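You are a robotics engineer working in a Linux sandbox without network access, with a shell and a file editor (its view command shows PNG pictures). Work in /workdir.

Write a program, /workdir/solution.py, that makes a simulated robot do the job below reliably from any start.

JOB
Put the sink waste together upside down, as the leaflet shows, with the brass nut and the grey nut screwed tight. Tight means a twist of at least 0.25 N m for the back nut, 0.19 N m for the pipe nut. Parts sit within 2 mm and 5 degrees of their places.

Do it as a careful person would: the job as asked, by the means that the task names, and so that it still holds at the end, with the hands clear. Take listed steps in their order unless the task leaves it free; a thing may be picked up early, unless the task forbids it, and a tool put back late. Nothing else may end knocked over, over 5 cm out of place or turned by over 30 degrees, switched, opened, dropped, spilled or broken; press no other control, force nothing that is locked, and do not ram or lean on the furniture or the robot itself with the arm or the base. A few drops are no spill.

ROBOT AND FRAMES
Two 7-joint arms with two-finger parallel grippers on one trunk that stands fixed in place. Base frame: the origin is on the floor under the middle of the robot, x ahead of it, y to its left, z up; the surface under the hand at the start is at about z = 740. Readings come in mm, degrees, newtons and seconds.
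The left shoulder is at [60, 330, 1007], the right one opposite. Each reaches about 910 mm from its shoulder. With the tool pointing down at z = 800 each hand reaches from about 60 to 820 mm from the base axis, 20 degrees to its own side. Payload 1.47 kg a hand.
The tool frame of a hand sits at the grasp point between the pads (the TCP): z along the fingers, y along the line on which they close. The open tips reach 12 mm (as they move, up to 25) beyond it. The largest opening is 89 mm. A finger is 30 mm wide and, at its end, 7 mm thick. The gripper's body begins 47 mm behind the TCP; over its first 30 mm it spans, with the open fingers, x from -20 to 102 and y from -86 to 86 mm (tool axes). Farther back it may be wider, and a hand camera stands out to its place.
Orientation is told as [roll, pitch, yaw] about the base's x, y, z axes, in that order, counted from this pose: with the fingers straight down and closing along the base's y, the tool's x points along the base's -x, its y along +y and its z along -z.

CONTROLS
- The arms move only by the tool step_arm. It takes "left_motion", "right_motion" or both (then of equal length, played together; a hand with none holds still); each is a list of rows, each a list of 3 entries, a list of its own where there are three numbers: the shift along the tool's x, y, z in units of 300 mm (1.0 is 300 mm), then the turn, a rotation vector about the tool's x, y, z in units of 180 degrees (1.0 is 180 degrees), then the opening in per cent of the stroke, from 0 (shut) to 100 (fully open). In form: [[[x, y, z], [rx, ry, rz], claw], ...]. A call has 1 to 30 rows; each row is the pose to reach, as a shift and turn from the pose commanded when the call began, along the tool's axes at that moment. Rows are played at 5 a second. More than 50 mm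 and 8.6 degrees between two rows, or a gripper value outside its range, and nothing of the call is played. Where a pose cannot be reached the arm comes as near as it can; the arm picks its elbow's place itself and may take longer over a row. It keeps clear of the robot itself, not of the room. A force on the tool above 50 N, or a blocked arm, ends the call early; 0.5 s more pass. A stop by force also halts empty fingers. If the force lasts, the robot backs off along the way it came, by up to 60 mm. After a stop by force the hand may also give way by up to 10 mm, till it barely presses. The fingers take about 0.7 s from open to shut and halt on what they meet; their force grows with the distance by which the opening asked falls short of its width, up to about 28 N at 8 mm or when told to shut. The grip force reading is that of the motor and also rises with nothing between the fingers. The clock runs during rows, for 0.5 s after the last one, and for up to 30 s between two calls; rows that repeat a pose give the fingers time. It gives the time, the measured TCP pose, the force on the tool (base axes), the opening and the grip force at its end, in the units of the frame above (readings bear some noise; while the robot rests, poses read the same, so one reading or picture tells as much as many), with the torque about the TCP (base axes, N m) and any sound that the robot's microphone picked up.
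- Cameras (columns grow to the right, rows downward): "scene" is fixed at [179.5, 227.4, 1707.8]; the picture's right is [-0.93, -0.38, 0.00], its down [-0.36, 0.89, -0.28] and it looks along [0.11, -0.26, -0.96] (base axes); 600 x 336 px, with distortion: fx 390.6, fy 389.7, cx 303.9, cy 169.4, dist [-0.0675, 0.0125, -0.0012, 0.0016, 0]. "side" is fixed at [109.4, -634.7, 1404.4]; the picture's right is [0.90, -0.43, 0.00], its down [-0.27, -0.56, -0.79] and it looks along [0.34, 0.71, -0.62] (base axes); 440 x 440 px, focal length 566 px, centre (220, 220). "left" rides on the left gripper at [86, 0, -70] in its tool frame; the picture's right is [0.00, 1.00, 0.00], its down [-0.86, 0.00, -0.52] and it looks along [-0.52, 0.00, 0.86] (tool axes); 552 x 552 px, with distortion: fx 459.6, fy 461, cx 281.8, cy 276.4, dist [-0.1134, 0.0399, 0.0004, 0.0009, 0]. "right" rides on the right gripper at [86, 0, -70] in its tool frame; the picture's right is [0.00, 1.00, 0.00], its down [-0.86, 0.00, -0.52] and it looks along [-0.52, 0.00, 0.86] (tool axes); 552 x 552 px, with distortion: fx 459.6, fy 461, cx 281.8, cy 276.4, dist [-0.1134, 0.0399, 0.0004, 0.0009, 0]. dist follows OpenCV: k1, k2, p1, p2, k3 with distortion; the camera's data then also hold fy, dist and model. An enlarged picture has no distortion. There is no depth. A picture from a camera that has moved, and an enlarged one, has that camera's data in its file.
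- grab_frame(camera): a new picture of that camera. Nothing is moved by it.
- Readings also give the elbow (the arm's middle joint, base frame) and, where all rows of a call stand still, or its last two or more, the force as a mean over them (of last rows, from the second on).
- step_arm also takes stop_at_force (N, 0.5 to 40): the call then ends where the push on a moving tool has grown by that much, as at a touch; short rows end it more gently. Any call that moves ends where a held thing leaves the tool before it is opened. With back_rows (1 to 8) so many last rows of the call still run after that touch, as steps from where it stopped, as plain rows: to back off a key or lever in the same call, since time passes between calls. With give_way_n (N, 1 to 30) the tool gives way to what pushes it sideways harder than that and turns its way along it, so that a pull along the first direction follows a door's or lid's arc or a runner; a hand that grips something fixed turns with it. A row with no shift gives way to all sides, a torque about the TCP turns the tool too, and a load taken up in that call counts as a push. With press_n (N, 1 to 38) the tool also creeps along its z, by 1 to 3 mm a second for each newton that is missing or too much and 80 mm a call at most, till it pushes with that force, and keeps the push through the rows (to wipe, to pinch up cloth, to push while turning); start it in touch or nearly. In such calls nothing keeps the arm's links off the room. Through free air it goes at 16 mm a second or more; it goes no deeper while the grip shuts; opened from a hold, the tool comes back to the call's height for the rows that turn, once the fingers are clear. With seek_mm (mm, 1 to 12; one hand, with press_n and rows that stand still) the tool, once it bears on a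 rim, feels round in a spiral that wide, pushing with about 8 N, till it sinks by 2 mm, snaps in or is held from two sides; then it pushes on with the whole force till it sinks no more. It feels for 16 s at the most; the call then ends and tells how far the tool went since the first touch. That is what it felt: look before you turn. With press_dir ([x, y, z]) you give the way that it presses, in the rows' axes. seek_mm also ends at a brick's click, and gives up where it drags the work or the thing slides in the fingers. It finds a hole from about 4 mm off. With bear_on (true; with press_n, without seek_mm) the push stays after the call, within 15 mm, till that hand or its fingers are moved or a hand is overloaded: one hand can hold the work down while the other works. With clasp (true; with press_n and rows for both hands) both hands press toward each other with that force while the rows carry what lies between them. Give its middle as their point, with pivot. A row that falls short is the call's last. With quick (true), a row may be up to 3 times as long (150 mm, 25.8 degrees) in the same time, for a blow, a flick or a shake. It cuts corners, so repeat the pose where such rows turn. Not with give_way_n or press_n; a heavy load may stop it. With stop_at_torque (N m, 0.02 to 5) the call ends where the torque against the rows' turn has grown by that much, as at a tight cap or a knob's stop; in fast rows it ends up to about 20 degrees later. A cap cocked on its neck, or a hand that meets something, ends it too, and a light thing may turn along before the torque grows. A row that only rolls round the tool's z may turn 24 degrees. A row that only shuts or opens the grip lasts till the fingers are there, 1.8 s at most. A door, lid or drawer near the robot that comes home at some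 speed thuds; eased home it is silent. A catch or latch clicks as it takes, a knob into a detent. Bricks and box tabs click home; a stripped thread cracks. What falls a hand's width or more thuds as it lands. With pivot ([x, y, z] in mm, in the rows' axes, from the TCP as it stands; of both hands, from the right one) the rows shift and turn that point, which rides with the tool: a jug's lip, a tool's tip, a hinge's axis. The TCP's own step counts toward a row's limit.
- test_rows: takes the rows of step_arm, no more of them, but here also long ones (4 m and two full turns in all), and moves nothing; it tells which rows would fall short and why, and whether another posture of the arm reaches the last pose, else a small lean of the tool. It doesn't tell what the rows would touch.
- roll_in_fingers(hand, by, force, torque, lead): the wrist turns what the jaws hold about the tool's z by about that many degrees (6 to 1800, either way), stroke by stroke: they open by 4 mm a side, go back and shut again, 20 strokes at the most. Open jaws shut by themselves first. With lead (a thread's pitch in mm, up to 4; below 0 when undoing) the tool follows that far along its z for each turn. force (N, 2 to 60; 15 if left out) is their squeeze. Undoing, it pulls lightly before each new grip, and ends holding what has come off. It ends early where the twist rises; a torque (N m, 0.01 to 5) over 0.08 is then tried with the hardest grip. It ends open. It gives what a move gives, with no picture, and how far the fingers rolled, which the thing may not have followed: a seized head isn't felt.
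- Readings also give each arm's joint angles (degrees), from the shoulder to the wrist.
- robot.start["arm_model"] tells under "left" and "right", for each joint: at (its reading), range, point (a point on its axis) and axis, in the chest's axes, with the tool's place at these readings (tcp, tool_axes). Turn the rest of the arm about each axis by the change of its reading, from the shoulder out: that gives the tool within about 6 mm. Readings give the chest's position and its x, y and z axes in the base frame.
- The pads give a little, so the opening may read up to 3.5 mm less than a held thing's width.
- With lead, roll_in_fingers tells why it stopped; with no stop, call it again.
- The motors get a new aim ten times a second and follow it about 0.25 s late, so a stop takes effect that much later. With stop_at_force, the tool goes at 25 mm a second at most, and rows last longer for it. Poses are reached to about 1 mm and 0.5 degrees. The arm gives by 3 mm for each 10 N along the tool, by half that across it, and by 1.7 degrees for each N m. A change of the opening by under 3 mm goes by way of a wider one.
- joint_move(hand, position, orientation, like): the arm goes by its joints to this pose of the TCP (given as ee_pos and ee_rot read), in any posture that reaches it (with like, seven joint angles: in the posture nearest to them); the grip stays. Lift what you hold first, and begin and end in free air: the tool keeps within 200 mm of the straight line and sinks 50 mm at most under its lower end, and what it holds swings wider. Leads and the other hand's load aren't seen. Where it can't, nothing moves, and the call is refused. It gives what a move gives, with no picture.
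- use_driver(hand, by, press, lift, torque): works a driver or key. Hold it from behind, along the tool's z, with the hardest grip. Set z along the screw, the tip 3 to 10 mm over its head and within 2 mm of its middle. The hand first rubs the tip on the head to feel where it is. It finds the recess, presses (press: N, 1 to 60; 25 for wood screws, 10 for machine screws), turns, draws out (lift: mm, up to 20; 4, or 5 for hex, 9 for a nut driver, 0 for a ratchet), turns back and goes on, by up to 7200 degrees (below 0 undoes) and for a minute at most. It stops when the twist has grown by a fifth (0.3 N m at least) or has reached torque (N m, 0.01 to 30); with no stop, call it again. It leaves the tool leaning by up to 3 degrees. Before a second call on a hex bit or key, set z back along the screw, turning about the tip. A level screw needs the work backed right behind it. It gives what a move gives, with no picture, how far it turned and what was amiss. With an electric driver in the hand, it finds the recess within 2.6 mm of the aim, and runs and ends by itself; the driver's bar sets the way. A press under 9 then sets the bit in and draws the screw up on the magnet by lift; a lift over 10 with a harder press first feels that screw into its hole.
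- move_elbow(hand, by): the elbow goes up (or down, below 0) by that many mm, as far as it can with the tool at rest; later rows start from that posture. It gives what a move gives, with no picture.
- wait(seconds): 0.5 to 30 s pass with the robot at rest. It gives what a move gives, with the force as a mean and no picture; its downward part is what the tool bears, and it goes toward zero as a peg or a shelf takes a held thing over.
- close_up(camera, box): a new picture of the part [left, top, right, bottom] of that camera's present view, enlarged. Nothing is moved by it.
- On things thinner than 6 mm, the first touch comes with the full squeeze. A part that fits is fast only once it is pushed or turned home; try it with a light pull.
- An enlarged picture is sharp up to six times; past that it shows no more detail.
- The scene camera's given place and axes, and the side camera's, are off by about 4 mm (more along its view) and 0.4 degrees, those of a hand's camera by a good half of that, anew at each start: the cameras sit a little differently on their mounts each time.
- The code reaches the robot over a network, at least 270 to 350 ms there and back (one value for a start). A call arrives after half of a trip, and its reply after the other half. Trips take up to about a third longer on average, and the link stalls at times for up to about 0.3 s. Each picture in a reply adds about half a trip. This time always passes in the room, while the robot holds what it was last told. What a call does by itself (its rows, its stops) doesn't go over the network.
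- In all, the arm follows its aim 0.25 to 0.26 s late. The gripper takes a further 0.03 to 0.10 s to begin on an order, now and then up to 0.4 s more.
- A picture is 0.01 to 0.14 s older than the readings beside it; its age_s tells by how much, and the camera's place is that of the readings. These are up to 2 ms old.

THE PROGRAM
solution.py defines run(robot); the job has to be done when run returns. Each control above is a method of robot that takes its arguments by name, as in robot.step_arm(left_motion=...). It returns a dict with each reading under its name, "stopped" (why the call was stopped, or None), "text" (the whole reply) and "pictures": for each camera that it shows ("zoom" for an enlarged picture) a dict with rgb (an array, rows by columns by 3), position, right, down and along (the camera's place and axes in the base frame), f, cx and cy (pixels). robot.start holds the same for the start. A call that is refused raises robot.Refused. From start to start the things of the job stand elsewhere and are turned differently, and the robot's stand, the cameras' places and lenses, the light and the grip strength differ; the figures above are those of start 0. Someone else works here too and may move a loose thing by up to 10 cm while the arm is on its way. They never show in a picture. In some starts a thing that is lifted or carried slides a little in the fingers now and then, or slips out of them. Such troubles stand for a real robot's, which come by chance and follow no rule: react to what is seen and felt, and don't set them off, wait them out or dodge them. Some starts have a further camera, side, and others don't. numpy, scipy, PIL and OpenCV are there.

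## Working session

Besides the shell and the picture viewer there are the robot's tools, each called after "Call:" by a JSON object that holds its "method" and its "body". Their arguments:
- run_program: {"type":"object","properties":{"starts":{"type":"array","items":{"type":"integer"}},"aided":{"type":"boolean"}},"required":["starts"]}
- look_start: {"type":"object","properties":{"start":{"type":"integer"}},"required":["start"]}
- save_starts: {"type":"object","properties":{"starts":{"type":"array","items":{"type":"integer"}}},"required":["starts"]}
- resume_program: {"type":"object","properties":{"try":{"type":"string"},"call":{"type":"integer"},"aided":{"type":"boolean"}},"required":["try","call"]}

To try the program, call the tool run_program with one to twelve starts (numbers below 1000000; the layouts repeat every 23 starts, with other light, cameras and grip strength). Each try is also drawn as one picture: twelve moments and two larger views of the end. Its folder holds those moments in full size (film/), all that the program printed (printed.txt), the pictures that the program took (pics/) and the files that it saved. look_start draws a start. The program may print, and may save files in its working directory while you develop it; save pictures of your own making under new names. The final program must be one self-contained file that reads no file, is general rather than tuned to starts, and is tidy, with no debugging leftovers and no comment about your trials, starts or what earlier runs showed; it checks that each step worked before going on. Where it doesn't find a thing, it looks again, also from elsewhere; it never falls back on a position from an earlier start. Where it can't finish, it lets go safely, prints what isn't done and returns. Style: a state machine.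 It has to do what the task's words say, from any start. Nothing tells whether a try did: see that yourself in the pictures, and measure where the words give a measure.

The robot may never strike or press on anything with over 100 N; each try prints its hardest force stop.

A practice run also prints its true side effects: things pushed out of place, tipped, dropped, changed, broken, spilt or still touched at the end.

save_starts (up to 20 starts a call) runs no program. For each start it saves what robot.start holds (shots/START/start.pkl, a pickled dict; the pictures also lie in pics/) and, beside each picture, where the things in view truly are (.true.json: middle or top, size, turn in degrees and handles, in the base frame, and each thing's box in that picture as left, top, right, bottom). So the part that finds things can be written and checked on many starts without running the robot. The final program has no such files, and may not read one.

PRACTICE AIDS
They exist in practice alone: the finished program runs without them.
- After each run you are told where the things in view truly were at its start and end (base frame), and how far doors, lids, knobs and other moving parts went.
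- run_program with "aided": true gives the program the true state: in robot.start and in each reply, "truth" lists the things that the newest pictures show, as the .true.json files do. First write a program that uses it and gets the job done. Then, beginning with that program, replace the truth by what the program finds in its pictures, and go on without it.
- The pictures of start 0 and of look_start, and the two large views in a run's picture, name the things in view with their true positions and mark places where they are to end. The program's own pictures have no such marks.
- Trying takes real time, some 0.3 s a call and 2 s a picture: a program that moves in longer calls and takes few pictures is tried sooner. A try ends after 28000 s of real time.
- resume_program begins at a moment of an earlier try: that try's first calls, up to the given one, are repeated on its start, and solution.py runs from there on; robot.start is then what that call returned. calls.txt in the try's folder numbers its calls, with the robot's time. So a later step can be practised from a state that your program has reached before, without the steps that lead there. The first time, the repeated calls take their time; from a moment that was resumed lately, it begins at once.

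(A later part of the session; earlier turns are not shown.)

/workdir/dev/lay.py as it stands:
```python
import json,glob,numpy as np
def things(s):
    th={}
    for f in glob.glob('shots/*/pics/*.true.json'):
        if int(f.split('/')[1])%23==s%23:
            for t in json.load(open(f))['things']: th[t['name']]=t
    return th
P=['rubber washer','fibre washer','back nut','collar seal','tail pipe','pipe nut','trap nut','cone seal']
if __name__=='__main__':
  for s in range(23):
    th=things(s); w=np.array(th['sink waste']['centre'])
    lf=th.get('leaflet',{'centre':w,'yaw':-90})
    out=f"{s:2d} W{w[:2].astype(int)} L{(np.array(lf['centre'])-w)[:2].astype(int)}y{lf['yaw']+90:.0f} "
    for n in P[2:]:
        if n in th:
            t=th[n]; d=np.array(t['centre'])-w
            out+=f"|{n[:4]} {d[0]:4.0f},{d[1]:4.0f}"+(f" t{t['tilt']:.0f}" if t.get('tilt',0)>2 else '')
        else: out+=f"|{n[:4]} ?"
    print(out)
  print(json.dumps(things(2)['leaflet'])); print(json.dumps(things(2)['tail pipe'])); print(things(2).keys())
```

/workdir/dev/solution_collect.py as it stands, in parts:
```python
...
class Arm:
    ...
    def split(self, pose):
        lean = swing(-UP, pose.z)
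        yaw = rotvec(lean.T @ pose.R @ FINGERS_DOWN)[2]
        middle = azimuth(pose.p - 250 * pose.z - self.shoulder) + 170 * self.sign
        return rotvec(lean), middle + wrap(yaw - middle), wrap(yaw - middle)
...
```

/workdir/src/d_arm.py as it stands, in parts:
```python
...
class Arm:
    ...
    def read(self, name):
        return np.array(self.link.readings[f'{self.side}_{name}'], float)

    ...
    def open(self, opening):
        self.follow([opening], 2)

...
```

```bash
cd /workdir; cat dev/build.sh dev/ed.py dev/dbg.py; cat dev/mock.py
```

```text
cd /workdir
if [ "$1" = clean ]; then cat src/*.py > solution.py
elif [ -n "$1" ]; then (cat src/*.py; sed -e "/^#EXP/r $1" dev/dbg.py) > solution.py
else cat src/*.py dev/dbg.py > solution.py; fi
python -m py_compile solution.py && wc -l solution.py
def sub(f,a,b,n=1):
    s=open(f).read(); assert s.count(a)==n,(f,a,s.count(a)); open(f,'w').write(s.replace(a,b))
A,B,C,D,E_,F=['/workdir/src/'+n for n in ('a_geom.py','b_model.py','c_vision.py','d_arm.py','e_room.py','f_job.py')]

# ---- debug layer
import time as _time, pickle as _pickle
np.set_printoptions(precision=1,suppress=True,linewidth=220)
_call=Link.call
_D={'n':0,'truth':{},'views':0,'depth':0}
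CAP=1700
class _Cap(BaseException): pass
def _brief(s):
    import re
    s=re.sub(r'stopped in row (\d+) \(\w+ hand\): ',r'STOP\1 ',s); s=re.sub('; the commanded pose.*','',s)
    return s.replace('the torque grew by the amount asked','TORQUE').replace('the force on the tool changed by as much as was asked','TOUCH')
def call(self,control,**kw):
    if self.readings['t']>CAP: raise _Cap()
    st=_call(self,control,**kw); r=self.readings
    h=kw.get('hand') or ('left' if 'left_motion' in kw else 'right' if 'right_motion' in kw else None)
    if h is None: return st
    n=len(kw.get(h+'_motion',[]))
    print(f"      {h[0]} {control[:5]}{n} t{r['t']}",r[h+'_ee_pos'],r[h+'_ee_rot'],'F',r.get(h+'_mean force',r[h+'_contact_force']),'T',r[h+'_wrist_torque'],'g',r[h+'_finger_gap'],r[h+'_grasp_force'],'q',[int(q) for q in r[h+'_joint angles']],_brief(r['stopped'] or ''),[l for l in r['text'].split('\n') if not l.startswith(('left_','right_','chest','t:','stopped')) and 'joints allow' not in l and 'stops so far' not in l] or '',' '.join(f'{k[-6:]}={v:.2f}' for k,v in kw.items() if k in ('press_n','seek_mm','stop_at_torque','stop_at_force')),flush=True)
    return st
Link.call=call
_look=Arm.look
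def look(self,*a,**k):
    v=_look(self,*a,**k); _D['views']+=1; v.number=_D['views']
    try: _pickle.dump(dict(rgb=cv2.imencode('.png',v.rgb)[1],camera=tuple(v.camera),hand=tuple(v.hand),fingers=v.fingers,focal=v.focal,centre=v.centre,distortion=v.distortion,truth=dict(_D['truth'])),open(f'v{v.number:03d}.pkl','wb'))
    except Exception as e: print('no save',e)
    return v
Arm.look=look
def _wrapfit(name):
    f=globals()[name]
    def g(view,part,*a,**k):
        _D['depth']+=1; s=f(view,part,*a,**k); _D['depth']-=1
        if _D['depth']==0 and k.get('rounds')!=1:
            t=_D['truth'].get(part.name); m=part.middle(s.pose) if s.pose else None
            print(f"    SEE v{getattr(view,'number',0)} {part.name} {s.score:.2f}",m,s.pose and 'tilt %.1f'%angle_between(s.pose.z,UP),('err %s tilt %s'%(m-t['centre'],t.get('tilt'))) if t and s.pose else '',flush=True)
            try: _pickle.dump((part.name,s.pose and tuple(s.pose),[(p.name,tuple(q)) for p,q in (a[1] if len(a)>1 else [])],[tuple(q) for q in (a[0] if isinstance(a[0],list) else [a[0]])]),open(f"v{view.number:03d}.fit",'ab'))
            except Exception as e: pass
        return s
    globals()[name]=g
_wrapfit('refine'); _wrapfit('best_of')
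def _wrapstate(name):
    f=getattr(Job,name)
    def g(self,*a,**k):
        print(f"STATE {name} {self.part and self.part.name} t{self.link.readings['t']} cpu{_time.process_time():.0f}",flush=True); return f(self,*a,**k)
    setattr(Job,name,g)
for _n in 'clear_view find_waste calibrate find_leaflet survey find_part approach grasp align insert check set_down find_stack reach_nut screw tighten check_nut shake_down inspect finish recover give_up turn_over'.split():
    if hasattr(Job,_n): _wrapstate(_n)
_sm=solve_mount
def solve_mount(s):
    r=_sm(s); print('    MOUNT',len(s),r[0].p,rotvec(r[0].R)*10,r[1],'miss %.2f'%r[2]); return r
class _Spy:
    def __init__(self,robot): self.r=robot
    def __getattr__(self,n):
        f=getattr(self.r,n)
        if n not in ('grab_frame','close_up'): return f
        def g(**k):
            r=f(**k); _D['truth']={t['name']:t for t in r.get('truth',[])}; return r
        return g
def _setup(job): pass
#EXP
def run(robot):
    job=Job(_Spy(robot)); _setup(job)
    try: job.run()
    except _Cap: print('TIME CAP')
    print(' '*2500); print('END t',job.link.readings['t'],'stack',len(job.room.stack),'tight',len(job.tight))

"""Kinematic mock: runs the real Job with ideal vision.  usage: mock.py [-v] [-t trouble] seeds..."""
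import glob,pickle,time,sys,io,contextlib,traceback
sys.path.insert(0,'/workdir/dev')
exec(''.join(open(f).read() for f in sorted(glob.glob('/workdir/src/[a-f]_*.py'))))
np.set_printoptions(precision=1,suppress=True,linewidth=200)
from lay import things
from multiprocessing import Pool
W=None
class World:
    class Refused(Exception): pass
    def __init__(self,seed,trouble):
        self.rng=np.random.default_rng(seed); self.trouble=trouble
        self.start=pickle.load(open(f'/workdir/shots/{seed%40}/start.pkl','rb')); T=things(seed)
        self.r=dict(self.start); self.P={}; w=np.array(T['sink waste']['centre'],float)
        for part in PARTS:
            t=T[part.name]; c=np.array(t['centre'],float); tilt=t.get('tilt',0)
            ax=turn(heading(self.rng.uniform(0,360))*93)@UP if tilt>80 else turn([0,tilt*np.sign(c[0]-w[0]),0])@UP
            for k in range(50):
                self.P[part]=part.centred(c,ax)
                if tilt<80: break
                if all(np.linalg.norm((part.points(self.P[part])-T[o.name]['centre'])[:,:2],axis=1).min()>o.radius+2 for o in PARTS if o is not part): break
                ax=turn(heading(self.rng.uniform(0,360))*93)@UP
        self.board=Block(Pose(np.r_[w[:2],748.],np.eye(3)),np.array([100.,240]))
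        self.bars={p:self.P[p].p for p in (RUBBER,FIBRE)}
        lf=T.get('leaflet',{'centre':w+[272,0,100],'yaw':-90}); n=-heading(lf['yaw']+90); n=n*np.cos(np.radians(35))+UP*np.sin(np.radians(35))
        self.leaflet=Pose.along(np.array(lf['centre'],float),n)
        link=Link(self); self.ch={s:Arm(link,s).chain for s in ('left','right')}
        self.hand={s:Arm(link,s).pose for s in self.ch}; self.q={s:np.array(self.r[s+'_joint angles']) for s in self.ch}
        self.gap={s:89. for s in self.ch}; self.held={s:None for s in self.ch}; self.stack=[WASTE]; self.turns={BACK_NUT:0,PIPE_NUT:0}
        self.t=0; self.warn=[]; self.events=[]; self.state=''; self.asked={s:89 for s in self.ch}
    def note(self,m):
        if m not in [w[1] for w in self.warn]: self.warn.append((self.state,m))
    def floor(self,pts):
        r=Room(); r.poses[WASTE]=self.P[WASTE]; r.board,r.bars=self.board,self.bars; return r.floor(pts)
    def ik(self,s,pose):
        ch,q=self.ch[s],self.q[s]
        for _ in range(6):
            tool,points,axes=ch.forward(q); miss=np.r_[pose.p-tool.p,200*np.radians(rotvec(pose.R@tool.R.T))]
            if np.abs(miss).max()<1: break
            J=np.c_[np.cross(axes,tool.p-points),200*axes].T
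            q=np.clip(q+np.degrees(J.T@np.linalg.solve(J@J.T+50*np.eye(6),miss)),*ch.limits.T)
        if np.abs(miss).max()>25: self.note(f'{s} falls short')
        self.q[s]=q
    def settle(self,part,pose,scatter=0):
        """where a released part comes to rest"""
        foot=self.P[WASTE].p
        if np.linalg.norm(flat(part.middle(pose)-foot))<4 and part is PARTS[len(self.stack)] and pose.z[2]>0.9 or (part in (RUBBER,FIBRE) and part is PARTS[len(self.stack)] and np.linalg.norm(flat(pose.p-foot))<4):
            self.P[part]=Pose.along(foot+UP*(THREADS[part].start if part in THREADS else part.seat)); self.stack.append(part)
            if part is CONE and 'wedge' in self.trouble and self.rng.random()<0.7: self.P[part]=Pose.along(self.P[part].p+UP*2,turn([4,0,0])@UP)
            return
        axis=pose.z
        if scatter:
            axis=turn(heading(self.rng.uniform(0,360))*93)@UP if part is PIPE else UP
            if 'flip' in self.trouble and part is not PIPE: axis=[-UP,-UP,heading(self.rng.uniform(0,360))][self.rng.integers(3 if part in (PIPE_NUT,TRAP_NUT) else 2)]
        elif abs(axis[2])>0.9: axis=UP*np.sign(axis[2])
        elif abs(axis[2])<0.2: axis=unit(flat(axis))
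        else: self.note(f'{part.name} let go askew {angle_between(axis,UP):.0f}'); axis=UP*np.sign(axis[2])
        for k in range(200):
            new=part.centred(part.middle(pose)+flat(self.rng.normal(size=3))*(scatter+k*0.5),axis)
            pts=part.points(new); new=new.shifted(UP*(np.median(self.floor(pts))-part.lowest(new))); pts=part.points(new)
            if np.ptp(self.floor(pts))<1 and self.leaflet.to_local(pts)[:,2].min()>0 and pts[:,0].min()>190 and np.abs(pts[:,1]-foot[1]).max()<240 and all(o.distance(p,pts)>0.5 for o,p in self.P.items() if o is not part): break
        if not scatter and part.lowest(pose)-part.lowest(new)>8: self.note(f'{part.name} let go {part.lowest(pose)-part.lowest(new):.0f} high')
        if not scatter and k: self.note(f'{part.name} let go on something')
        self.P[part]=new
    def set(self,s,pose,opening,kw):
        old=self.hand[s]; h=self.held[s]; stop=None; self.asked[s]=opening
        if h and opening>h[0].width:
            self.held[s]=None
            if h[0] not in self.stack: self.settle(h[0],self.P[h[0]])
            h=None
        self.force=0; foot=self.P[WASTE].p; nut=h[0] if h and h[0] in self.stack and h[0] in THREADS else None; touch=old.p[2]
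        if not h and PIPE_NUT in self.stack and self.gap[s]<45 and np.linalg.norm(flat(old.p-foot))<15:
            pts=old.to_world(hand_skin(round(self.gap[s]))); touch=old.p[2]+PIPE_NUT.highest(self.P[PIPE_NUT])-pts[:,2].min()
            if pose.p[2]<touch:
                nut=PIPE_NUT
                if 'stop_at_force' in kw: stop='the force changed'
        if nut:
            spin=wrap(azimuth(pose.R[:,1])-azimuth(old.R[:,1])); self.force=max(touch-pose.p[2],0)/0.7
            th=THREADS[nut]; self.turns[nut]-=spin; z=max(th.start-th.lead*self.turns[nut]/360,nut.seat); dz=foot[2]+z-self.P[nut].p[2]
            pose=old.turned(UP*spin,foot).shifted(UP*(touch-old.p[2]+dz))
            self.P[nut]=Pose.along(foot+UP*z)
            if z<=nut.seat and 'stop_at_torque' in kw and abs(spin)>1: stop='the torque grew'
        elif h and h[0] in self.stack:
            if h[0] is TRAP_NUT and pose.p[2]>old.p[2] and CONE in self.stack: self.P[CONE]=Pose.along(self.P[WASTE].p+UP*CONE.seat)
        elif h:
            part=h[0]; new=pose@h[1]; foot=self.P[WASTE].p
            pts=part.points(new); ground=(self.floor(pts)-pts[:,2]).max()
            if np.linalg.norm(flat(new.p-foot))<4: ground=foot[2]+(THREADS[part].start if part in THREADS else part.seat)-new.p[2]
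            if ground>0 and pose.p[2]<old.p[2] and 'stop_at_force' in kw: pose=pose.shifted(UP*ground); stop='the force changed'
            elif ground>2.5: self.note(f'held {part.name} in the ground {ground:.0f}')
            self.P[part]=pose@h[1]
            if np.linalg.norm(flat(new.p-foot))>4:
                for o,p in self.P.items():
                    if o is not part and o.distance(p,part.points(self.P[part]))<-1.5: self.note(f'held {part.name} hits {o.name}')
            if 'drop' in self.trouble and part.lowest(self.P[part])>780 and self.rng.random()<0.006 and len(self.events)<4:
                self.held[s]=h=None; self.settle(part,self.P[part],20); stop='the held thing left the tool'; self.events.append(f'drop {part.name} {self.P[part].z[2]:.0f}')
        self.hand[s]=pose
        if not h and opening<self.gap[s]:
            for part,p in self.P.items():
                loc=pose.to_local(part.points(p)); m=(np.abs(loc[:,0])<15)&(loc[:,2]<tip_reach(part.width)+1)&(loc[:,2]>-20)&(np.abs(loc[:,1])<self.gap[s]/2+0.5)
                if m.sum()>3 and np.ptp(loc[m,1])>max(opening,10) and (not h or np.ptp(loc[m,1])>wide): h=(part,pose.inverse()@p); wide=np.ptp(loc[m,1])
            if h: self.held[s]=h; self.gap[s]=h[0].width if abs(wide-h[0].width)<4 else wide
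        if not h: self.gap[s]=opening
        self.check(s,pose,h); return stop
    def check(self,s,pose,h):
        if pose.p[2]>1050 and pose.p[0]<400: return
        pts=pose.to_world(hand_skin(round(self.gap[s])))
        if (pts[:,2]-self.floor(pts)).min()<-1: self.note(f'{s} hand in the floor')
        if self.leaflet.to_local(pts[pts[:,2]<1005])[:,2].min(initial=9)<0: self.note(f'{s} hand in the leaflet')
        for o,p in self.P.items():
            if not(h and o is h[0]) and o.distance(p,pts)<-1: self.note(f'{s} hand hits {o.name}')
    def reply(self,stop=None):
        for s in self.ch:
            self.r.update({s+'_ee_pos':self.hand[s].p,s+'_ee_rot':Rotation.from_matrix(self.hand[s].R@FINGERS_DOWN).as_euler('xyz',degrees=True),s+'_finger_gap':self.gap[s],s+'_joint angles':self.q[s],s+'_contact_force':UP*getattr(self,'force',0)})
        self.r.update(t=self.t,stopped=stop); return dict(self.r)
    def disturb(self,s):
        if 'move' in self.trouble and self.state=='approach' and self.hand[s].p[2]>880 and self.rng.random()<0.15 and len(self.events)<4 and not self.held[s]:
            part=PARTS[len(self.stack)] if self.rng.random()<0.7 else self.rng.choice(PARTS[len(self.stack):])
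            p=self.P[part]; p=p.shifted(heading(self.rng.uniform(0,360))*self.rng.uniform(30,100)); n=len(self.warn)
            self.settle(part,part.centred(part.middle(p),UP*np.sign(p.z[2]) if abs(p.z[2])>0.5 else unit(flat(p.z)))); del self.warn[n:]; self.events.append(f'move {part.name}')
    def step_arm(self,**kw):
        s='left' if 'left_motion' in kw else 'right'; rows=kw[s+'_motion']; base=getattr(self,'aim'+s,self.hand[s]); last=base; self.t+=0.9; k=3 if kw.get('quick') else 1
        assert 1<=len(rows)<=30
        poses=[base@Pose(np.array(r[0])*300,turn(np.array(r[1])*180)) for r in rows]
        for a,b in zip([base]+poses,poses):
            if np.linalg.norm(a.p-b.p)>50*k or np.linalg.norm(rotvec(a.R@b.R.T))>8.6*k: self.note('row too long'); raise self.Refused('row too long')
        self.disturb(s)
        for pose,r in zip(poses,rows):
            self.t+=max(0.2,np.linalg.norm(pose.p-last.p)/25*('stop_at_force' in kw)); last=pose
            stop=self.set(s,pose,r[2]*0.89,kw); self.ik(s,self.hand[s])
            if stop: break
        setattr(self,'aim'+s,self.hand[s] if stop or 'press_n' in kw else pose); return self.reply(stop)
    def joint_move(self,hand,position,orientation,like):
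        s=hand; target=Pose(np.array(position),Rotation.from_euler('xyz',orientation,degrees=True).as_matrix()@FINGERS_DOWN); self.t+=3; self.disturb(s); stop=None
        for q in np.linspace(self.q[s],like,10)[1:-1]: stop=stop or self.set(s,self.ch[s].forward(q)[0],self.asked[s],{})
        stop=self.set(s,target,self.asked[s],{}) or stop; self.q[s]=np.array(like); setattr(self,'aim'+s,target); return self.reply(stop)
def look(self,points=None,margin=12):
    W.t+=0.4; v=self.lens.moved(self.pose,self.gap); v.zoom=None if points is None else (np.mean(points,0),np.ptp(points,axis=0).max()/2+margin); return v
Arm.look=look
def visible(view,part):
    p=W.P[part]; others=[(o,q) for o,q in W.P.items() if o is not part and np.linalg.norm(q.p-p.p)<130]
    if view.zoom and np.linalg.norm(np.cross(part.middle(p)-view.zoom[0],unit(view.zoom[0]-view.eye)))>view.zoom[1]+5: return False
    return in_sight(view,part,p)>0.5 and in_sight(view,part,p,others)>0.04
def noisy(part,p):
    if part in (RUBBER,FIBRE) and p.z[2]<0: p=part.centred(part.middle(p),-p.z)
    return part.centred(part.middle(p)+W.rng.normal(size=3)*0.3,p.z)
def best_of(view,part,poses,others=(),freedom=5):
    p=noisy(part,W.P[part])
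    ok=visible(view,part) and any(np.linalg.norm(np.cross(part.middle(q)-part.middle(p),unit(q.p-view.eye)))<5 and np.linalg.norm(part.middle(q)-part.middle(p))<14 and angle_between(q.z,p.z)<30 for q in poses)
    return Sighting(p,0.8) if ok else Sighting(poses[0],0.1)
def refine(view,part,pose,others=(),rounds=3): return best_of(view,part,[pose])
def search(view,part,axes,ground,count,region=lambda p:True,possible=lambda p:True):
    p=noisy(part,W.P[part]); W.t+=0.5
    return [p] if visible(view,part) and min(angle_between(a,p.z) for a in axes)<15 and region(p.p) and possible(p) else []
def triangulate(a,b): return np.zeros((0,3))
def plane_through(p,e): return W.leaflet
def board_round(foot,views): return W.board
def solve_mount(s): return IDENTITY,s[0][1],0
LOG=[]
def wrapstate(name):
    f=getattr(Job,name)
    def g(self,*a,**k):
        W.state=name; LOG.append(name)
        if W.t>3000: raise KeyboardInterrupt
        if VERBOSE: print(f'  STATE {name} {self.part and self.part.name} t{W.t:.0f}',self.arm and (self.arm.side,self.arm.pose.p))
        return f(self,*a,**k)
    setattr(Job,name,g)
for n in 'find_waste calibrate find_leaflet survey find_part approach grasp align insert check set_down find_stack reach_nut screw tighten shake_down check_nut finish recover give_up turn_over'.split():
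    if hasattr(Job,n): wrapstate(n)
def one(a):
    global W
    seed,trouble=a; W=World(seed,trouble); LOG.clear(); out=io.StringIO(); t0=time.time()
    with contextlib.redirect_stdout(out):
        try: run(W)
        except KeyboardInterrupt: print('ENDLESS')
        except Exception: print(traceback.format_exc())
    ok=len(W.stack)==9 and all(abs(W.P[p].p[2]-748-p.seat)<1 for p in PARTS)
    lines=[l for l in out.getvalue().split('\n') if l and 'put together' not in l]
    return f"== {seed} L{seed%23} {'ok' if ok else 'FAIL'} t{W.t:.0f} cpu{time.time()-t0:.0f} approaches {LOG.count('approach')} setdowns {LOG.count('set_down')} {W.events or ''} {W.warn or ''}\n"+''.join('     '+l+'\n' for l in (lines if VERBOSE else lines[:14]))
args=sys.argv[1:]; VERBOSE='-v' in args; trouble=args[args.index('-t')+1] if '-t' in args else ''
seeds=sum([list(range(int(a.split(':')[0]),int(a.split(':')[1]))) if ':' in a else [int(a)] for a in args if a[0].isdigit()],[])
if __name__=='__main__':
    for o in Pool(2).imap(one,[(s,trouble) for s in seeds]): print(o,end='',flush=True)
```

```bash
cd /workdir; ls runs | tail -30; ls runs/034_start113 | head -30; tail -60 runs/034_start113/printed.txt | cut -c1-220
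```

```text
028_start75
029_start78
030_start75
031_start75
032_start83
032_start89
033_start100
033_start101
033_start102
033_start103
033_start104
033_start105
033_start106
033_start107
033_start96
033_start97
033_start98
033_start99
034_start108
034_start109
034_start110
034_start111
034_start112
034_start113
034_start114
034_start115
034_start116
034_start117
034_start118
034_start119
calls.txt
film
film.png
pics
printed.txt
solution.py
v001.pkl
v002.fit
v002.pkl
v003.fit
v003.pkl
v004.fit
v004.pkl
v005.fit
v005.pkl
v006.fit
v006.pkl
v007.fit
v007.pkl
v008.fit
v008.pkl
v009.fit
v009.pkl
v010.fit
v010.pkl
v011.fit
v011.pkl
v012.fit
v012.pkl
v013.fit
      r step_7 t1179.8 [596.9, 98.3, 972.0] [0.0, 31.3, -59.9] F [0.8, -0.5, -0.6] T [0.03, 0.01, -0.01] g 88.8 0.1 q [28, 48, 0, 50, 31, 83, -96]   
      r joint0 t1187.5 [499.5, 47.8, 972.9] [0.0, 31.1, 150.1] F [0.3, 0.9, 0.5] T [-0.02, 0.01, -0.03] g 88.8 0.1 q [53, 17, -2, 99, -34, 62, 96]   
      r step_8 t1193.0 [323.8, 12.3, 973.4] [0.1, 31.1, 150.1] F [-0.6, 0.0, -0.2] T [0.04, 0.02, 0.0] g 88.8 0.1 q [61, -5, 5, 125, -33, 67, 111]   
      r joint0 t1201.2 [451.6, -269.0, 973.5] [0.0, 31.0, -120.1] F [-0.4, -0.4, 0.4] T [0.02, -0.05, -0.04] g 88.8 0.1 q [-3, -24, 0, 145, 37, 49, -85]   
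    SEE v249 trap nut 0.77 [ 537.1 -213.4  761.3] tilt 0.7 
      r step_6 t1206.9 [584.7, -257.7, 971.0] [-0.1, 30.9, -90.1] F [0.0, 0.0, 0.0] T [-0.01, 0.02, 0.0] g 88.8 0.1 q [-1, 12, -3, 104, 33, 69, -108]   
STATE find_part pipe nut t1206.9 cpu358
      r step_9 t1211.3 [408.3, -126.8, 965.2] [0.1, 31.3, -59.9] F [0.2, -0.5, -0.4] T [0.01, 0.01, 0.02] g 88.8 0.0 q [7, -7, 6, 127, 32, 71, -120]   
      r step_12 t1216.6 [436.3, 182.5, 972.4] [-0.2, 30.9, -90.1] F [0.1, -0.6, -0.3] T [0.01, 0.0, -0.01] g 88.8 0.1 q [30, 18, 20, 103, 22, 37, -56]   
      r step_3 t1218.1 [437.5, 179.2, 972.6] [-0.2, 31.0, -90.1] F [0.13, -0.2, 0.26] T [-0.01, 0.0, -0.03] g 88.8 0.1 q [30, 17, 20, 104, 23, 37, -57]   
      r step_5 t1222.0 [556.5, 182.7, 972.4] [0.0, 31.2, -120.1] F [-0.4, 0.1, 0.3] T [0.01, -0.01, -0.01] g 88.8 0.0 q [39, 28, 6, 89, 9, 32, -22]   
      r step_3 t1223.4 [553.8, 183.3, 973.9] [0.1, 31.3, -120.0] F [0.17, 0.12, -0.16] T [0.06, -0.04, -0.01] g 88.8 0.1 q [39, 28, 6, 90, 9, 32, -22]   
      r joint0 t1228.4 [495.7, -48.6, 973.3] [0.1, 31.0, 150.1] F [0.2, -0.1, 0.5] T [-0.02, -0.04, 0.02] g 88.8 0.1 q [46, 3, -3, 117, -36, 55, 93]   
    SEE v255 pipe nut 0.65 [453.4  31.9 757.7] tilt 1.1 
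      r step_7 t1233.6 [338.9, 1.6, 973.1] [0.0, 31.0, 150.0] F [-0.5, 0.3, -0.2] T [0.03, 0.0, -0.01] g 88.8 0.1 q [55, -6, 8, 126, -33, 66, 109]   
    SEE v257 pipe nut 0.72 [555.9  -0.6 756.6] tilt 1.0 
STATE approach pipe nut t1233.6 cpu365
      r joint0 t1240.8 [559.4, -1.0, 966.0] [-0.2, -9.9, 180.0] F [-0.3, -0.3, 0.0] T [0.02, -0.04, -0.02] g 88.8 0.1 q [30, 33, 0, 68, 4, 85, 30]   
      r step_5 t1242.9 [560.1, -1.5, 916.0] [0.0, -10.0, -180.0] F [0.0, 0.0, -0.4] T [-0.01, 0.01, -0.03] g 68.6 0.1 q [30, 35, 0, 75, 4, 78, 30]   
      r step_5 t1248.1 [561.3, -2.0, 813.9] [0.0, -10.0, -180.0] F [0.0, 0.2, 0.7] T [-0.01, -0.02, -0.01] g 68.6 0.1 q [30, 41, 1, 82, 5, 65, 28]   _force=10.00
      r step_3 t1249.5 [559.4, -0.3, 812.1] [-0.1, -10.0, -180.0] F [-0.38, 0.12, -0.06] T [0.0, -0.01, -0.03] g 68.6 0.2 q [30, 41, 1, 83, 5, 64, 29]   
    SEE v258 pipe nut 0.00 None None 
STATE find_part pipe nut t1249.5 cpu369
      r step_8 t1255.1 [558.9, 1.4, 963.6] [-0.1, -10.0, -180.0] F [-0.27, -0.35, 0.13] T [0.04, 0.0, 0.0] g 68.6 0.0 q [30, 34, 1, 68, 4, 85, 31]   
      r joint0 t1258.5 [604.4, -63.4, 968.7] [0.0, 30.9, -90.2] F [0.1, 0.4, -0.5] T [-0.02, 0.0, 0.01] g 68.6 0.1 q [15, 19, 1, 97, 34, 58, -90]   
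      r step_4 t1260.3 [604.1, -63.3, 965.0] [-0.1, 30.9, -89.8] F [0.1, 0.1, -0.3] T [-0.01, 0.04, 0.04] g 88.6 0.0 q [15, 19, 1, 97, 34, 58, -90]   
      r joint0 t1267.2 [352.5, 205.6, 973.6] [0.3, 31.0, 150.3] F [-0.4, 0.9, -0.5] T [0.01, -0.04, -0.04] g 88.6 0.0 q [72, 32, 0, 74, -30, 81, 109]   
      r step_9 t1271.5 [560.2, 134.8, 972.9] [-0.2, 31.0, 149.9] F [-0.3, 0.7, 0.0] T [-0.03, -0.01, 0.0] g 88.6 0.2 q [55, 40, -4, 64, -29, 72, 90]   
      r joint0 t1275.3 [538.6, 21.0, 973.5] [0.1, 31.0, -179.8] F [-0.8, -1.0, 0.2] T [0.01, -0.04, 0.05] g 88.6 0.1 q [43, 9, -2, 113, -33, 37, 63]   
    SEE v264 pipe nut 0.46 [421.5 -26.5 756.2] tilt 2.0 
    SEE v265 pipe nut 0.29 [411.5 -29.5 758.2] tilt 8.4 
STATE approach pipe nut t1275.3 cpu377
      r joint0 t1284.2 [299.2, -519.7, 1079.9] [-0.2, 0.0, 180.0] F [-0.1, 0.0, -0.1] T [0.0, -0.04, 0.01] g 88.6 0.0 q [-37, -33, 0, 128, 0, 85, -38]   
      l joint0 t1287.0 [417.7, -27.7, 965.7] [0.3, -10.0, 14.8] F [0.0, -0.2, 0.2] T [-0.05, 0.03, 0.04] g 88.8 0.1 q [39, 4, 9, 113, -11, 58, -110]   
      l step_5 t1289.1 [417.7, -27.8, 916.5] [0.3, -10.0, 14.9] F [-0.7, -0.6, -0.6] T [-0.03, 0.02, 0.03] g 68.6 0.1 q [39, 7, 9, 118, -13, 51, -108]   
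      l step_5 t1294.3 [417.7, -28.0, 812.2] [0.2, -10.0, 14.9] F [0.0, -0.2, -0.3] T [-0.01, -0.02, -0.02] g 68.6 0.0 q [39, 17, 8, 123, -19, 36, -102]   _force=10.00
    SEE v266 pipe nut 0.00 None None 
STATE find_part pipe nut t1294.3 cpu380
      l step_8 t1299.8 [417.0, -28.6, 966.4] [0.2, -10.0, 14.9] F [-0.27, 0.27, 0.21] T [0.05, 0.0, -0.05] g 68.6 0.1 q [37, 4, 11, 113, -11, 58, -110]   
      l joint0 t1301.6 [497.4, -26.2, 969.4] [0.1, 31.0, 30.0] F [0.4, 0.9, 0.6] T [0.01, -0.03, 0.03] g 68.6 0.0 q [26, 31, 3, 75, 24, 90, -124]   
      l step_4 t1303.6 [497.7, -25.2, 965.0] [0.2, 31.1, 30.2] F [-0.2, -0.2, -0.3] T [-0.02, -0.01, 0.03] g 88.7 0.0 q [25, 31, 3, 75, 24, 89, -125]   
    SEE v269 pipe nut 0.24 [360.2  63.6 751.1] tilt 22.1 
      l step_8 t1309.6 [464.8, 152.5, 971.4] [0.1, 31.0, 30.2] F [1.1, 0.1, -1.1] T [-0.02, 0.0, 0.03] g 88.7 0.2 q [14, 12, -1, 101, 20, 90, -142]   
      l step_3 t1311.0 [464.1, 155.2, 972.9] [0.2, 31.0, 30.1] F [0.28, 0.19, -0.07] T [0.01, 0.0, -0.02] g 88.7 0.0 q [14, 12, -2, 101, 20, 90, -142]   
    SEE v271 pipe nut 0.34 [360.5  64.  750.2] tilt 16.3 
      l joint0 t1317.3 [561.3, 150.7, 973.0] [0.0, 31.0, 120.0] F [0.6, 0.5, -0.3] T [-0.01, -0.01, 0.02] g 88.7 0.0 q [16, 0, -3, 125, 36, 39, -71]   
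      l step_5 t1321.0 [572.9, 53.0, 973.0] [-0.1, 31.0, 89.7] F [-0.7, 0.2, 0.8] T [0.0, 0.01, 0.0] g 88.7 0.1 q [18, 14, 1, 103, 35, 56, -90]   
    SEE v274 pipe nut 0.32 [427.2 -22.7 759.7] tilt 3.5 
      l joint0 t1326.2 [421.1, -68.2, 972.7] [-0.4, 30.9, -0.2] F [-0.6, -0.4, 0.1] T [-0.01, -0.03, 0.0] g 88.7 0.0 q [36, 34, 3, 69, 17, 100, -140]   
    SEE v276 pipe nut 0.29 [362.1  62.6 754.1] tilt 17.6 
    SEE v277 pipe nut 0.37 [550.2  32.3 754.8] tilt 1.7 
      l joint0 t1334.2 [434.3, -116.4, 972.7] [0.1, 31.1, 90.3] F [-0.7, 0.1, 0.4] T [-0.01, 0.0, -0.01] g 88.7 0.1 q [46, 8, -1, 114, 35, 40, -69]   
      l step_5 t1338.3 [524.0, -118.3, 972.6] [-0.2, 30.9, 59.8] F [-1.0, -0.8, 0.0] T [0.0, 0.0, 0.01] g 88.7 0.0 q [34, 32, 0, 76, 32, 72, -97]   
Setback: the pipe nut is not to be seen
STATE give_up pipe nut t1338.3 cpu396
STATE recover pipe nut t1338.3 cpu396
      l joint0 t1342.5 [299.8, 520.7, 1079.3] [0.2, 0.1, -179.8] F [0.0, 0.2, -0.2] T [-0.03, 0.0, -0.01] g 88.7 0.1 q [-37, -33, 0, 128, 0, 84, -38]   
Not done: the pipe nut is not on; the trap nut is not on; the cone seal is not on; the pipe nut is not tight
                                                                                                                                                                                                                            
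END t 1342.5 stack 6 tight 1
```

```bash
cd /workdir; grep -l -i "left the tool\|leaves the\|thud\|has left" runs/*/printed.txt | head -40; for f in runs/03[34]*/printed.txt; do grep -H -B3 -i "left the tool\|thud\|has left\|slipp" $f | cut -c1-260; done | head -120
```

```text
runs/025_start0/printed.txt
runs/026_start69/printed.txt
runs/026_start70/printed.txt
runs/026_start76/printed.txt
runs/026_start79/printed.txt
runs/026_start84/printed.txt
runs/026_start88/printed.txt
runs/026_start90/printed.txt
runs/032_start83/printed.txt
runs/032_start89/printed.txt
runs/033_start100/printed.txt
runs/034_start108/printed.txt
runs/034_start113/printed.txt
runs/034_start115/printed.txt
runs/034_start119/printed.txt
runs/033_start100/printed.txt-      r step_4 t678.7 [527.0, -61.4, 837.2] [-0.2, 43.1, 169.8] F [4.3, -0.5, 26.4] T [-0.03, -0.07, 0.12] g 37.5 0.4 q [50, 15, -15, 128, -82, 25, 120]   
runs/033_start100/printed.txt-      r step_2 t680.1 [526.9, -61.3, 837.1] [-0.1, 43.2, 169.9] F [4.6, -1.1, 33.2] T [0.02, -0.15, 0.15] g 37.5 0.4 q [50, 15, -15, 128, -82, 25, 120]   
runs/033_start100/printed.txt-      r step_11 t684.7 [527.1, -59.0, 836.6] [1.0, 43.5, 141.1] F [4.1, -2.7, 35.1] T [-0.43, -0.13, 0.45] g 38.0 4.0 q [53, 24, -10, 115, -54, 50, 122]   torque=0.38
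runs/033_start100/printed.txt:      r step_4 t686.7 [527.8, -56.9, 837.3] [0.4, 43.1, 140.7] F [-0.9, -1.0, -0.3] T [0.02, -0.01, -0.03] g 36.1 0.1 q [53, 23, -10, 115, -54, 50, 122] STOP4 the held thing left the tool  
runs/034_start108/printed.txt-    SEE v42 sink waste 0.76 [429.4 -10.  771.9] tilt 0.0 
runs/034_start108/printed.txt-STATE insert fibre washer t216.6 cpu79
runs/034_start108/printed.txt-      r step_5 t219.2 [428.2, -9.3, 819.2] [-0.2, -0.4, -135.0] F [0.4, -0.1, -0.1] T [-0.02, 0.01, 0.01] g 68.0 27.9 q [49, 16, -8, 123, 3, 41, -6]   
runs/034_start108/printed.txt:      r step_18 t220.6 [430.1, -9.5, 816.3] [-0.6, -0.2, -135.0] F [0.5, 0.3, -2.9] T [0.0, 0.04, -0.02] g 41.6 28.3 q [48, 16, -8, 123, 4, 40, -7] STOP4 the held thing left the tool  _force=7.00
runs/034_start108/printed.txt-      r step_3 t222.0 [430.0, -9.8, 817.9] [-0.6, -0.2, -135.0] F [-0.5, 0.1, -2.9] T [0.02, -0.02, 0.0] g 41.6 28.1 q [48, 16, -8, 123, 4, 41, -7]   
runs/034_start108/printed.txt-      r step_18 t224.0 [431.5, -9.3, 814.7] [-0.6, -0.2, -135.0] F [0.4, 0.0, -0.2] T [-0.06, -0.08, 0.02] g 41.6 27.9 q [48, 16, -8, 122, 4, 40, -7] STOP6 TOUCH  _force=7.00
runs/034_start108/printed.txt:Setback: the fibre washer has left the fingers
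runs/034_start113/printed.txt-      l step_6 t446.3 [387.8, -186.6, 780.3] [-0.2, -0.1, 165.1] F [0.4, -0.1, 0.7] T [-0.02, -0.04, -0.02] g 69.0 0.0 q [45, 41, 15, 91, -13, 49, 50]   _force=6.00
runs/034_start113/printed.txt-      l step_3 t448.5 [387.9, -186.8, 780.7] [-0.2, -0.1, 165.1] F [0.2, 0.03, 0.26] T [0.0, 0.0, -0.01] g 52.4 27.4 q [45, 41, 15, 91, -13, 49, 50]   
runs/034_start113/printed.txt-STATE align pipe nut t448.5 cpu80
runs/034_start113/printed.txt:      l step_12 t451.1 [423.4, -117.2, 888.3] [0.2, 0.5, 176.9] F [2.3, 0.4, 1.9] T [-0.06, 0.21, -0.01] g 0.2 23.0 q [38, 24, 14, 98, -7, 57, 52] STOP8 the held thing left the tool ['heard: thud'] 
runs/034_start115/printed.txt-      r step_4 t227.0 [334.4, 175.8, 776.7] [0.0, 0.0, -90.3] F [0.7, 0.2, 0.1] T [0.0, -0.03, -0.05] g 83.9 0.0 q [58, 34, 3, 102, -2, 43, -26]   _force=6.00
runs/034_start115/printed.txt-      r step_3 t229.1 [334.6, 175.8, 777.1] [0.1, 0.0, -90.4] F [0.03, -0.07, 0.45] T [-0.02, -0.04, -0.01] g 68.0 27.7 q [58, 34, 2, 102, -2, 43, -26]   
runs/034_start115/printed.txt-STATE align fibre washer t229.1 cpu76
runs/034_start115/printed.txt:      r step_11 t231.6 [348.8, 142.0, 826.7] [0.2, 0.0, -98.9] F [0.2, -0.5, 0.3] T [0.07, 0.08, 0.02] g 0.0 21.6 q [59, 25, 0, 107, 0, 47, -22] STOP6 the held thing left the tool  
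runs/034_start119/printed.txt-      l step_6 t753.0 [467.3, -201.7, 778.8] [0.0, 0.0, 44.9] F [0.0, -0.1, 0.2] T [0.0, 0.0, -0.02] g 68.8 0.1 q [50, 52, 3, 70, -2, 57, -81]   _force=6.00
runs/034_start119/printed.txt-      l step_3 t754.9 [467.3, -201.8, 779.2] [0.0, 0.0, 45.4] F [-0.16, -0.15, -0.05] T [-0.01, 0.0, 0.01] g 53.5 27.7 q [50, 52, 3, 70, -2, 57, -80]   
runs/034_start119/printed.txt-STATE align trap nut t754.9 cpu97
runs/034_start119/printed.txt:      l step_13 t758.0 [433.9, -109.4, 907.7] [-0.7, -0.5, 23.9] F [1.4, 1.5, 2.6] T [-0.08, 0.12, -0.03] g 0.0 20.5 q [44, 23, 6, 96, -3, 59, -104] STOP10 the held thing left the tool  
--
runs/034_start119/printed.txt-      l step_6 t794.1 [466.1, -195.9, 779.9] [0.1, 0.2, 0.2] F [0.6, 0.0, 0.0] T [-0.02, -0.03, 0.01] g 69.0 0.0 q [51, 51, 0, 72, 0, 56, -127]   _force=6.00
runs/034_start119/printed.txt-      l step_3 t796.3 [466.1, -195.8, 779.6] [0.1, 0.2, 0.2] F [0.2, 0.09, 0.12] T [0.0, 0.03, 0.01] g 53.8 27.8 q [51, 51, 0, 72, 0, 56, -127]   
runs/034_start119/printed.txt-STATE align trap nut t796.3 cpu102
runs/034_start119/printed.txt:      l step_13 t799.6 [422.3, -76.3, 926.3] [-0.7, 0.1, 36.8] F [2.0, 0.5, 2.0] T [0.01, 0.13, -0.01] g 0.0 22.2 q [54, 15, -6, 103, 2, 59, -96] STOP11 the held thing left the tool  
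--
runs/034_start119/printed.txt-      l step_5 t834.9 [470.6, -217.3, 780.3] [-0.4, 0.1, 74.9] F [0.0, -0.7, -1.1] T [0.02, -0.01, -0.03] g 68.9 0.1 q [52, 55, 0, 64, 0, 59, -51]   _force=6.00
runs/034_start119/printed.txt-      l step_3 t837.0 [470.7, -217.3, 780.6] [-0.4, 0.1, 75.0] F [-0.01, 0.09, -0.09] T [-0.04, -0.02, 0.01] g 53.5 27.5 q [52, 55, 0, 64, 0, 59, -51]   
runs/034_start119/printed.txt-STATE align trap nut t837.0 cpu109
runs/034_start119/printed.txt:      l step_14 t840.8 [414.7, -22.8, 948.9] [-1.3, 0.0, 36.1] F [0.0, 0.4, 2.2] T [-0.06, 0.1, -0.02] g 0.3 16.4 q [37, 6, 7, 113, 0, 59, -98] STOP14 the held thing left the tool ['heard: thud'] 
```

```bash
cd /workdir; python - <<'E'
import glob,re
for f in sorted(glob.glob('runs/03[34]*/printed.txt')):
    L=open(f).read().split('\n'); st=None
    for i,l in enumerate(L):
        if l.startswith('STATE'): st=l; i0=i
        if st and ' align ' in st and ('joint0' in l or 'refused' in l):
            print(f[5:18],st); print('   ',L[i0-1][:200]); print('   ',l[:260])
E
grep -h "Setback" runs/03[34]*/printed.txt | cut -c1-200 | sort | uniq -c | sort -rn
```

```text
033_start102/ STATE align tail pipe t446.8 cpu109
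          l step_3 t446.8 [269.3, -163.7, 772.3] [0.2, 17.3, 177.4] F [-0.09, 0.11, 0.16] T [0.0, -0.01, -0.04] g 31.4 24.9 q [72, 26, -1, 118, -29, 31, 93]   
          l joint0 t452.6 [434.6, 4.7, 983.6] [-0.3, -74.7, -122.1] F [-1.4, -0.5, 0.3] T [0.01, -0.01, 0.0] g 31.4 24.6 q [14, 20, 0, 110, 66, 94, 46]   
033_start99/p STATE align tail pipe t480.2 cpu105
        SEE v59 back nut 0.78 [430.1  41.  770.3] tilt 0.0 err [-0.9  1.   3.3] tilt 0
          l joint0 t485.9 [419.3, 29.7, 1005.6] [160.9, -89.7, -112.3] F [-0.3, -0.6, -0.3] T [-0.02, 0.03, 0.01] g 31.2 27.1 q [69, 26, 1, 107, -69, 111, -41]   
033_start99/p STATE align tail pipe t587.3 cpu134
          l step_3 t587.3 [327.8, -56.7, 778.7] [0.1, 32.6, -137.4] F [-0.23, 0.29, 0.0] T [-0.05, 0.0, 0.01] g 31.5 27.2 q [60, 26, 7, 117, -41, 56, 139]   
          l joint0 t596.2 [603.9, -109.9, 969.8] [-0.7, -60.3, -2.0] F [0.3, 0.3, 0.3] T [-0.02, -0.04, 0.01] g 31.5 26.7 q [46, 25, 0, 99, -85, 36, -69]   
034_start114/ STATE align tail pipe t601.1 cpu108
          r step_3 t601.1 [270.2, 17.8, 772.3] [-0.1, -18.3, 0.0] F [-0.04, 0.03, 0.04] T [-0.04, 0.02, -0.02] g 31.1 27.2 q [51, 8, 10, 145, -48, 23, -74]   
    Setback: joint_move was refused: it found no way there; nothing moved
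     11 Setback: the trap nut is not to be seen
     10 Setback: the pipe nut is not to be seen
     10 Setback: the left hand was stopped on its way
      5 Setback: joint_move was refused: it found no way there; nothing moved
      3 Setback: the stack is not where it was
      1 Setback: the right hand was stopped on its way
      1 Setback: the pipe nut sticks on its way down
      1 Setback: the left arm does not get to its place
      1 Setback: the fibre washer has left the fingers
```

```bash
cd /workdir; python - <<'E'
import glob,re
for f in sorted(glob.glob('runs/0[23]*/printed.txt')):
    if int(f[5:8])<26: continue
    L=open(f).read().split('\n'); seq=[]; last={}
    out=[]
    for l in L:
        m=re.match(r'\s+SEE v\d+ ([a-z ]+) (\d\.\d\d) \[(.*?)\]',l)
        if l.startswith('STATE'): st=l.split(' t')[0] if False else l
        if m and float(m[2])>0.6 and ('approach' in st or 'survey' in st or 'find_' in st):
            p=[float(x) for x in m[3].split()]
            if m[1] in last and ((p[0]-last[m[1]][0])**2+(p[1]-last[m[1]][1])**2)**.5>15: out.append((m[1],last[m[1]],p,st[6:45]))
            last[m[1]]=p
    if out: print(f[5:18],*out[:3],sep='\n     ')
E
```

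```text
026_start69/p
     ('back nut', [425.0, 87.4, 756.2], [371.5, -7.9, 777.9], 'find_stack back nut t289.6 cpu78')
026_start70/p
     ('back nut', [575.5, 36.3, 756.0], [526.2, -56.3, 778.0], 'find_stack back nut t309.3 cpu91')
026_start71/p
     ('back nut', [426.6, 86.6, 756.2], [371.2, -20.2, 769.4], 'find_stack back nut t362.0 cpu65')
     ('collar seal', [271.4, -94.8, 753.3], [224.7, -55.5, 747.0], 'approach collar seal t495.9 cpu74')
026_start73/p
     ('back nut', [425.1, 86.9, 756.0], [366.9, -20.2, 769.6], 'find_stack back nut t416.9 cpu72')
     ('back nut', [357.2, -30.4, 769.7], [341.2, -34.5, 769.1], 'find_stack back nut t585.4 cpu80')
     ('back nut', [341.2, -34.5, 769.1], [326.7, -43.5, 769.3], 'find_stack back nut t651.7 cpu83')
026_start74/p
     ('back nut', [379.9, 85.1, 756.5], [368.4, -15.5, 769.1], 'find_stack back nut t399.1 cpu81')
     ('back nut', [347.5, -28.5, 769.8], [333.9, -36.6, 769.1], 'find_stack back nut t610.5 cpu93')
     ('back nut', [333.9, -36.6, 769.1], [316.0, -39.2, 768.9], 'find_stack back nut t680.6 cpu97')
026_start76/p
     ('back nut', [534.7, 93.1, 754.7], [426.0, 36.2, 777.0], 'find_stack back nut t298.6 cpu83')
026_start79/p
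     ('back nut', [509.2, -115.1, 756.3], [418.1, -10.7, 778.8], 'find_stack back nut t294.3 cpu82')
026_start82/p
     ('back nut', [424.2, 88.0, 756.5], [369.6, -14.4, 769.1], 'find_stack back nut t392.6 cpu70')
     ('collar seal', [239.2, 38.2, 747.0], [238.3, -18.6, 747.7], 'approach collar seal t537.1 cpu78')
026_start84/p
     ('back nut', [264.5, 53.3, 753.7], [368.2, -14.4, 769.7], 'find_stack back nut t399.0 cpu73')
     ('back nut', [368.2, -14.4, 769.7], [353.0, -17.1, 770.5], 'find_stack back nut t464.3 cpu77')
     ('back nut', [353.0, -17.1, 770.5], [337.0, -16.5, 770.4], 'find_stack back nut t544.6 cpu81')
026_start88/p
     ('back nut', [490.9, 182.0, 756.1], [426.8, 100.2, 778.8], 'find_stack back nut t299.8 cpu76')
     ('back nut', [421.7, 109.4, 779.2], [404.8, 125.3, 769.6], 'find_stack back nut t584.1 cpu88')
026_start90/p
     ('back nut', [577.2, -19.9, 755.3], [474.1, 2.8, 778.8], 'find_stack back nut t312.7 cpu89')
027_start75/p
     ('back nut', [262.8, 55.3, 753.8], [405.0, 53.3, 770.2], 'find_stack back nut t414.4 cpu97')
     ('back nut', [405.0, 53.3, 770.2], [420.9, 60.1, 769.4], 'find_stack collar seal t507.5 cpu109')
027_start77/p
     ('back nut', [624.6, -47.3, 755.6], [540.6, -83.1, 768.7], 'find_stack back nut t446.9 cpu108')
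     ('back nut', [540.6, -83.1, 768.7], [545.5, -97.6, 769.0], 'find_stack back nut t491.3 cpu113')
     ('back nut', [545.5, -97.6, 769.0], [555.9, -111.1, 768.8], 'find_stack back nut t536.6 cpu120')
027_start78/p
     ('back nut', [293.6, -45.8, 756.5], [393.7, -2.3, 770.0], 'find_stack back nut t376.0 cpu82')
027_start80/p
     ('back nut', [475.1, 137.4, 756.4], [444.4, 47.4, 770.6], 'find_stack back nut t355.1 cpu78')
     ('back nut', [444.4, 47.4, 770.6], [459.6, 52.4, 770.7], 'find_stack back nut t401.9 cpu85')
     ('back nut', [459.6, 52.4, 770.7], [476.9, 60.5, 769.7], 'find_stack back nut t445.6 cpu92')
027_start81/p
     ('back nut', [425.5, 87.5, 756.5], [392.6, 0.4, 769.5], 'find_stack back nut t381.9 cpu96')
     ('back nut', [392.6, 0.4, 769.5], [407.1, 10.6, 770.1], 'find_stack back nut t429.9 cpu103')
     ('collar seal', [329.4, 89.2, 754.4], [418.9, 97.4, 755.6], 'find_part collar seal t493.0 cpu112')
027_start83/p
     ('back nut', [475.7, 137.7, 756.7], [389.0, 121.7, 756.6], 'find_part back nut t318.1 cpu97')
     ('back nut', [388.4, 122.8, 757.0], [448.4, 53.5, 769.7], 'find_stack collar seal t523.0 cpu110')
027_start85/p
     ('back nut', [475.0, 86.8, 756.0], [441.7, -6.3, 768.5], 'find_stack back nut t404.1 cpu111')
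     ('back nut', [455.3, -2.1, 768.5], [473.9, 5.6, 769.2], 'find_stack back nut t495.5 cpu122')
     ('back nut', [488.5, 9.0, 769.7], [502.2, 15.7, 769.7], 'find_stack back nut t587.7 cpu136')
027_start86/p
     ('rubber washer', [429.9, 276.6, 757.4], [380.8, 90.7, 767.0], 'approach rubber washer t189.2 cpu77')
     ('back nut', [425.3, 187.2, 756.4], [390.6, 98.5, 769.3], 'find_stack back nut t403.4 cpu99')
     ('back nut', [390.6, 98.5, 769.3], [404.6, 109.9, 769.5], 'find_stack back nut t444.3 cpu106')
027_start87/p
     ('back nut', [574.1, 37.4, 756.2], [542.2, -72.3, 769.6], 'find_stack back nut t374.6 cpu74')
     ('back nut', [542.2, -72.3, 769.6], [546.9, -89.3, 769.7], 'find_stack back nut t423.1 cpu81')
     ('back nut', [546.9, -89.3, 769.7], [556.3, -103.9, 769.5], 'find_stack back nut t468.6 cpu88')
027_start89/p
     ('back nut', [575.5, 37.6, 755.2], [536.4, -76.4, 769.6], 'find_stack collar seal t411.3 cpu78')
     ('tail pipe', [608.3, -227.8, 795.2], [501.2, 48.0, 795.4], 'approach tail pipe t521.0 cpu100')
027_start95/p
     ('back nut', [625.2, -12.3, 757.1], [597.3, -108.9, 769.9], 'find_stack back nut t382.2 cpu98')
     ('back nut', [597.3, -108.9, 769.9], [612.4, -103.0, 770.4], 'find_stack back nut t426.7 cpu105')
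     ('back nut', [612.4, -103.0, 770.4], [629.4, -101.9, 769.5], 'find_stack back nut t479.0 cpu111')
032_start89/p
     ('back nut', [575.6, 36.6, 755.8], [533.6, -62.8, 769.5], 'find_stack back nut t596.1 cpu74')
033_start101/
     ('collar seal', [302.1, 82.5, 754.3], [331.1, 35.5, 756.6], 'approach collar seal t388.9 cpu87')
033_start107/
     ('back nut', [264.3, 53.0, 753.7], [381.0, -7.5, 769.1], 'find_stack collar seal t388.6 cpu77')
     ('cone seal', [267.6, -72.1, 751.9], [382.3, -5.2, 835.2], 'approach cone seal t789.0 cpu104')
033_start97/p
     ('back nut', [379.5, 85.5, 755.7], [383.6, -11.8, 767.6], 'find_stack cone seal t782.2 cpu115')
     ('cone seal', [267.5, -197.4, 752.0], [385.0, -12.2, 844.9], 'approach cone seal t829.1 cpu118')
033_start98/p
     ('trap nut', [392.7, -156.3, 759.7], [412.1, -98.9, 758.3], 'approach trap nut t726.1 cpu107')
033_start99/p
     ('back nut', [534.5, 93.1, 754.9], [430.1, 41.0, 770.3], 'find_stack tail pipe t467.8 cpu103')
     ('tail pipe', [268.9, -50.3, 757.8], [348.3, -38.4, 766.1], 'approach tail pipe t542.0 cpu114')
034_start109/
     ('rubber washer', [430.7, 274.4, 758.9], [380.8, 90.7, 768.4], 'approach rubber washer t182.9 cpu64')
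     ('tail pipe', [259.3, -81.5, 787.4], [379.5, 76.3, 843.6], 'approach tail pipe t532.1 cpu96')
034_start110/
     ('collar seal', [395.5, 39.0, 746.5], [386.0, -30.6, 747.2], 'find_part collar seal t412.6 cpu95')
034_start111/
     ('cone seal', [290.0, -105.3, 747.2], [295.1, -29.7, 747.8], 'find_part cone seal t735.7 cpu94')
034_start112/
     ('back nut', [575.9, 36.8, 755.6], [532.5, -57.7, 768.8], 'find_stack pipe nut t548.9 cpu106')
034_start113/
     ('back nut', [578.1, -19.2, 755.1], [482.3, -7.9, 768.4], 'find_stack pipe nut t453.2 cpu81')
     ('pipe nut', [387.8, -186.8, 760.8], [453.4, 31.9, 757.7], 'find_part pipe nut t1206.9 cpu358')
     ('pipe nut', [453.4, 31.9, 757.7], [555.9, -0.6, 756.6], 'find_part pipe nut t1206.9 cpu358')
034_start114/
     ('back nut', [319.6, 106.9, 754.3], [436.4, 41.9, 771.1], 'find_stack tail pipe t604.0 cpu109')
034_start115/
     ('fibre washer', [335.4, 175.1, 758.3], [339.1, 159.7, 757.0], 'find_part fibre washer t246.8 cpu78')
034_start118/
     ('back nut', [625.3, -12.3, 755.1], [582.3, -107.5, 767.9], 'find_stack back nut t377.7 cpu84')
034_start119/
     ('collar seal', [283.2, -48.9, 756.1], [383.3, -11.7, 799.8], 'approach collar seal t439.7 cpu76')
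     ('back nut', [425.0, 87.3, 756.1], [381.8, -8.0, 767.1], 'find_stack trap nut t760.1 cpu98')
     ('trap nut', [467.6, -195.7, 758.5], [471.8, -216.3, 759.7], 'find_part trap nut t809.5 cpu104')
```

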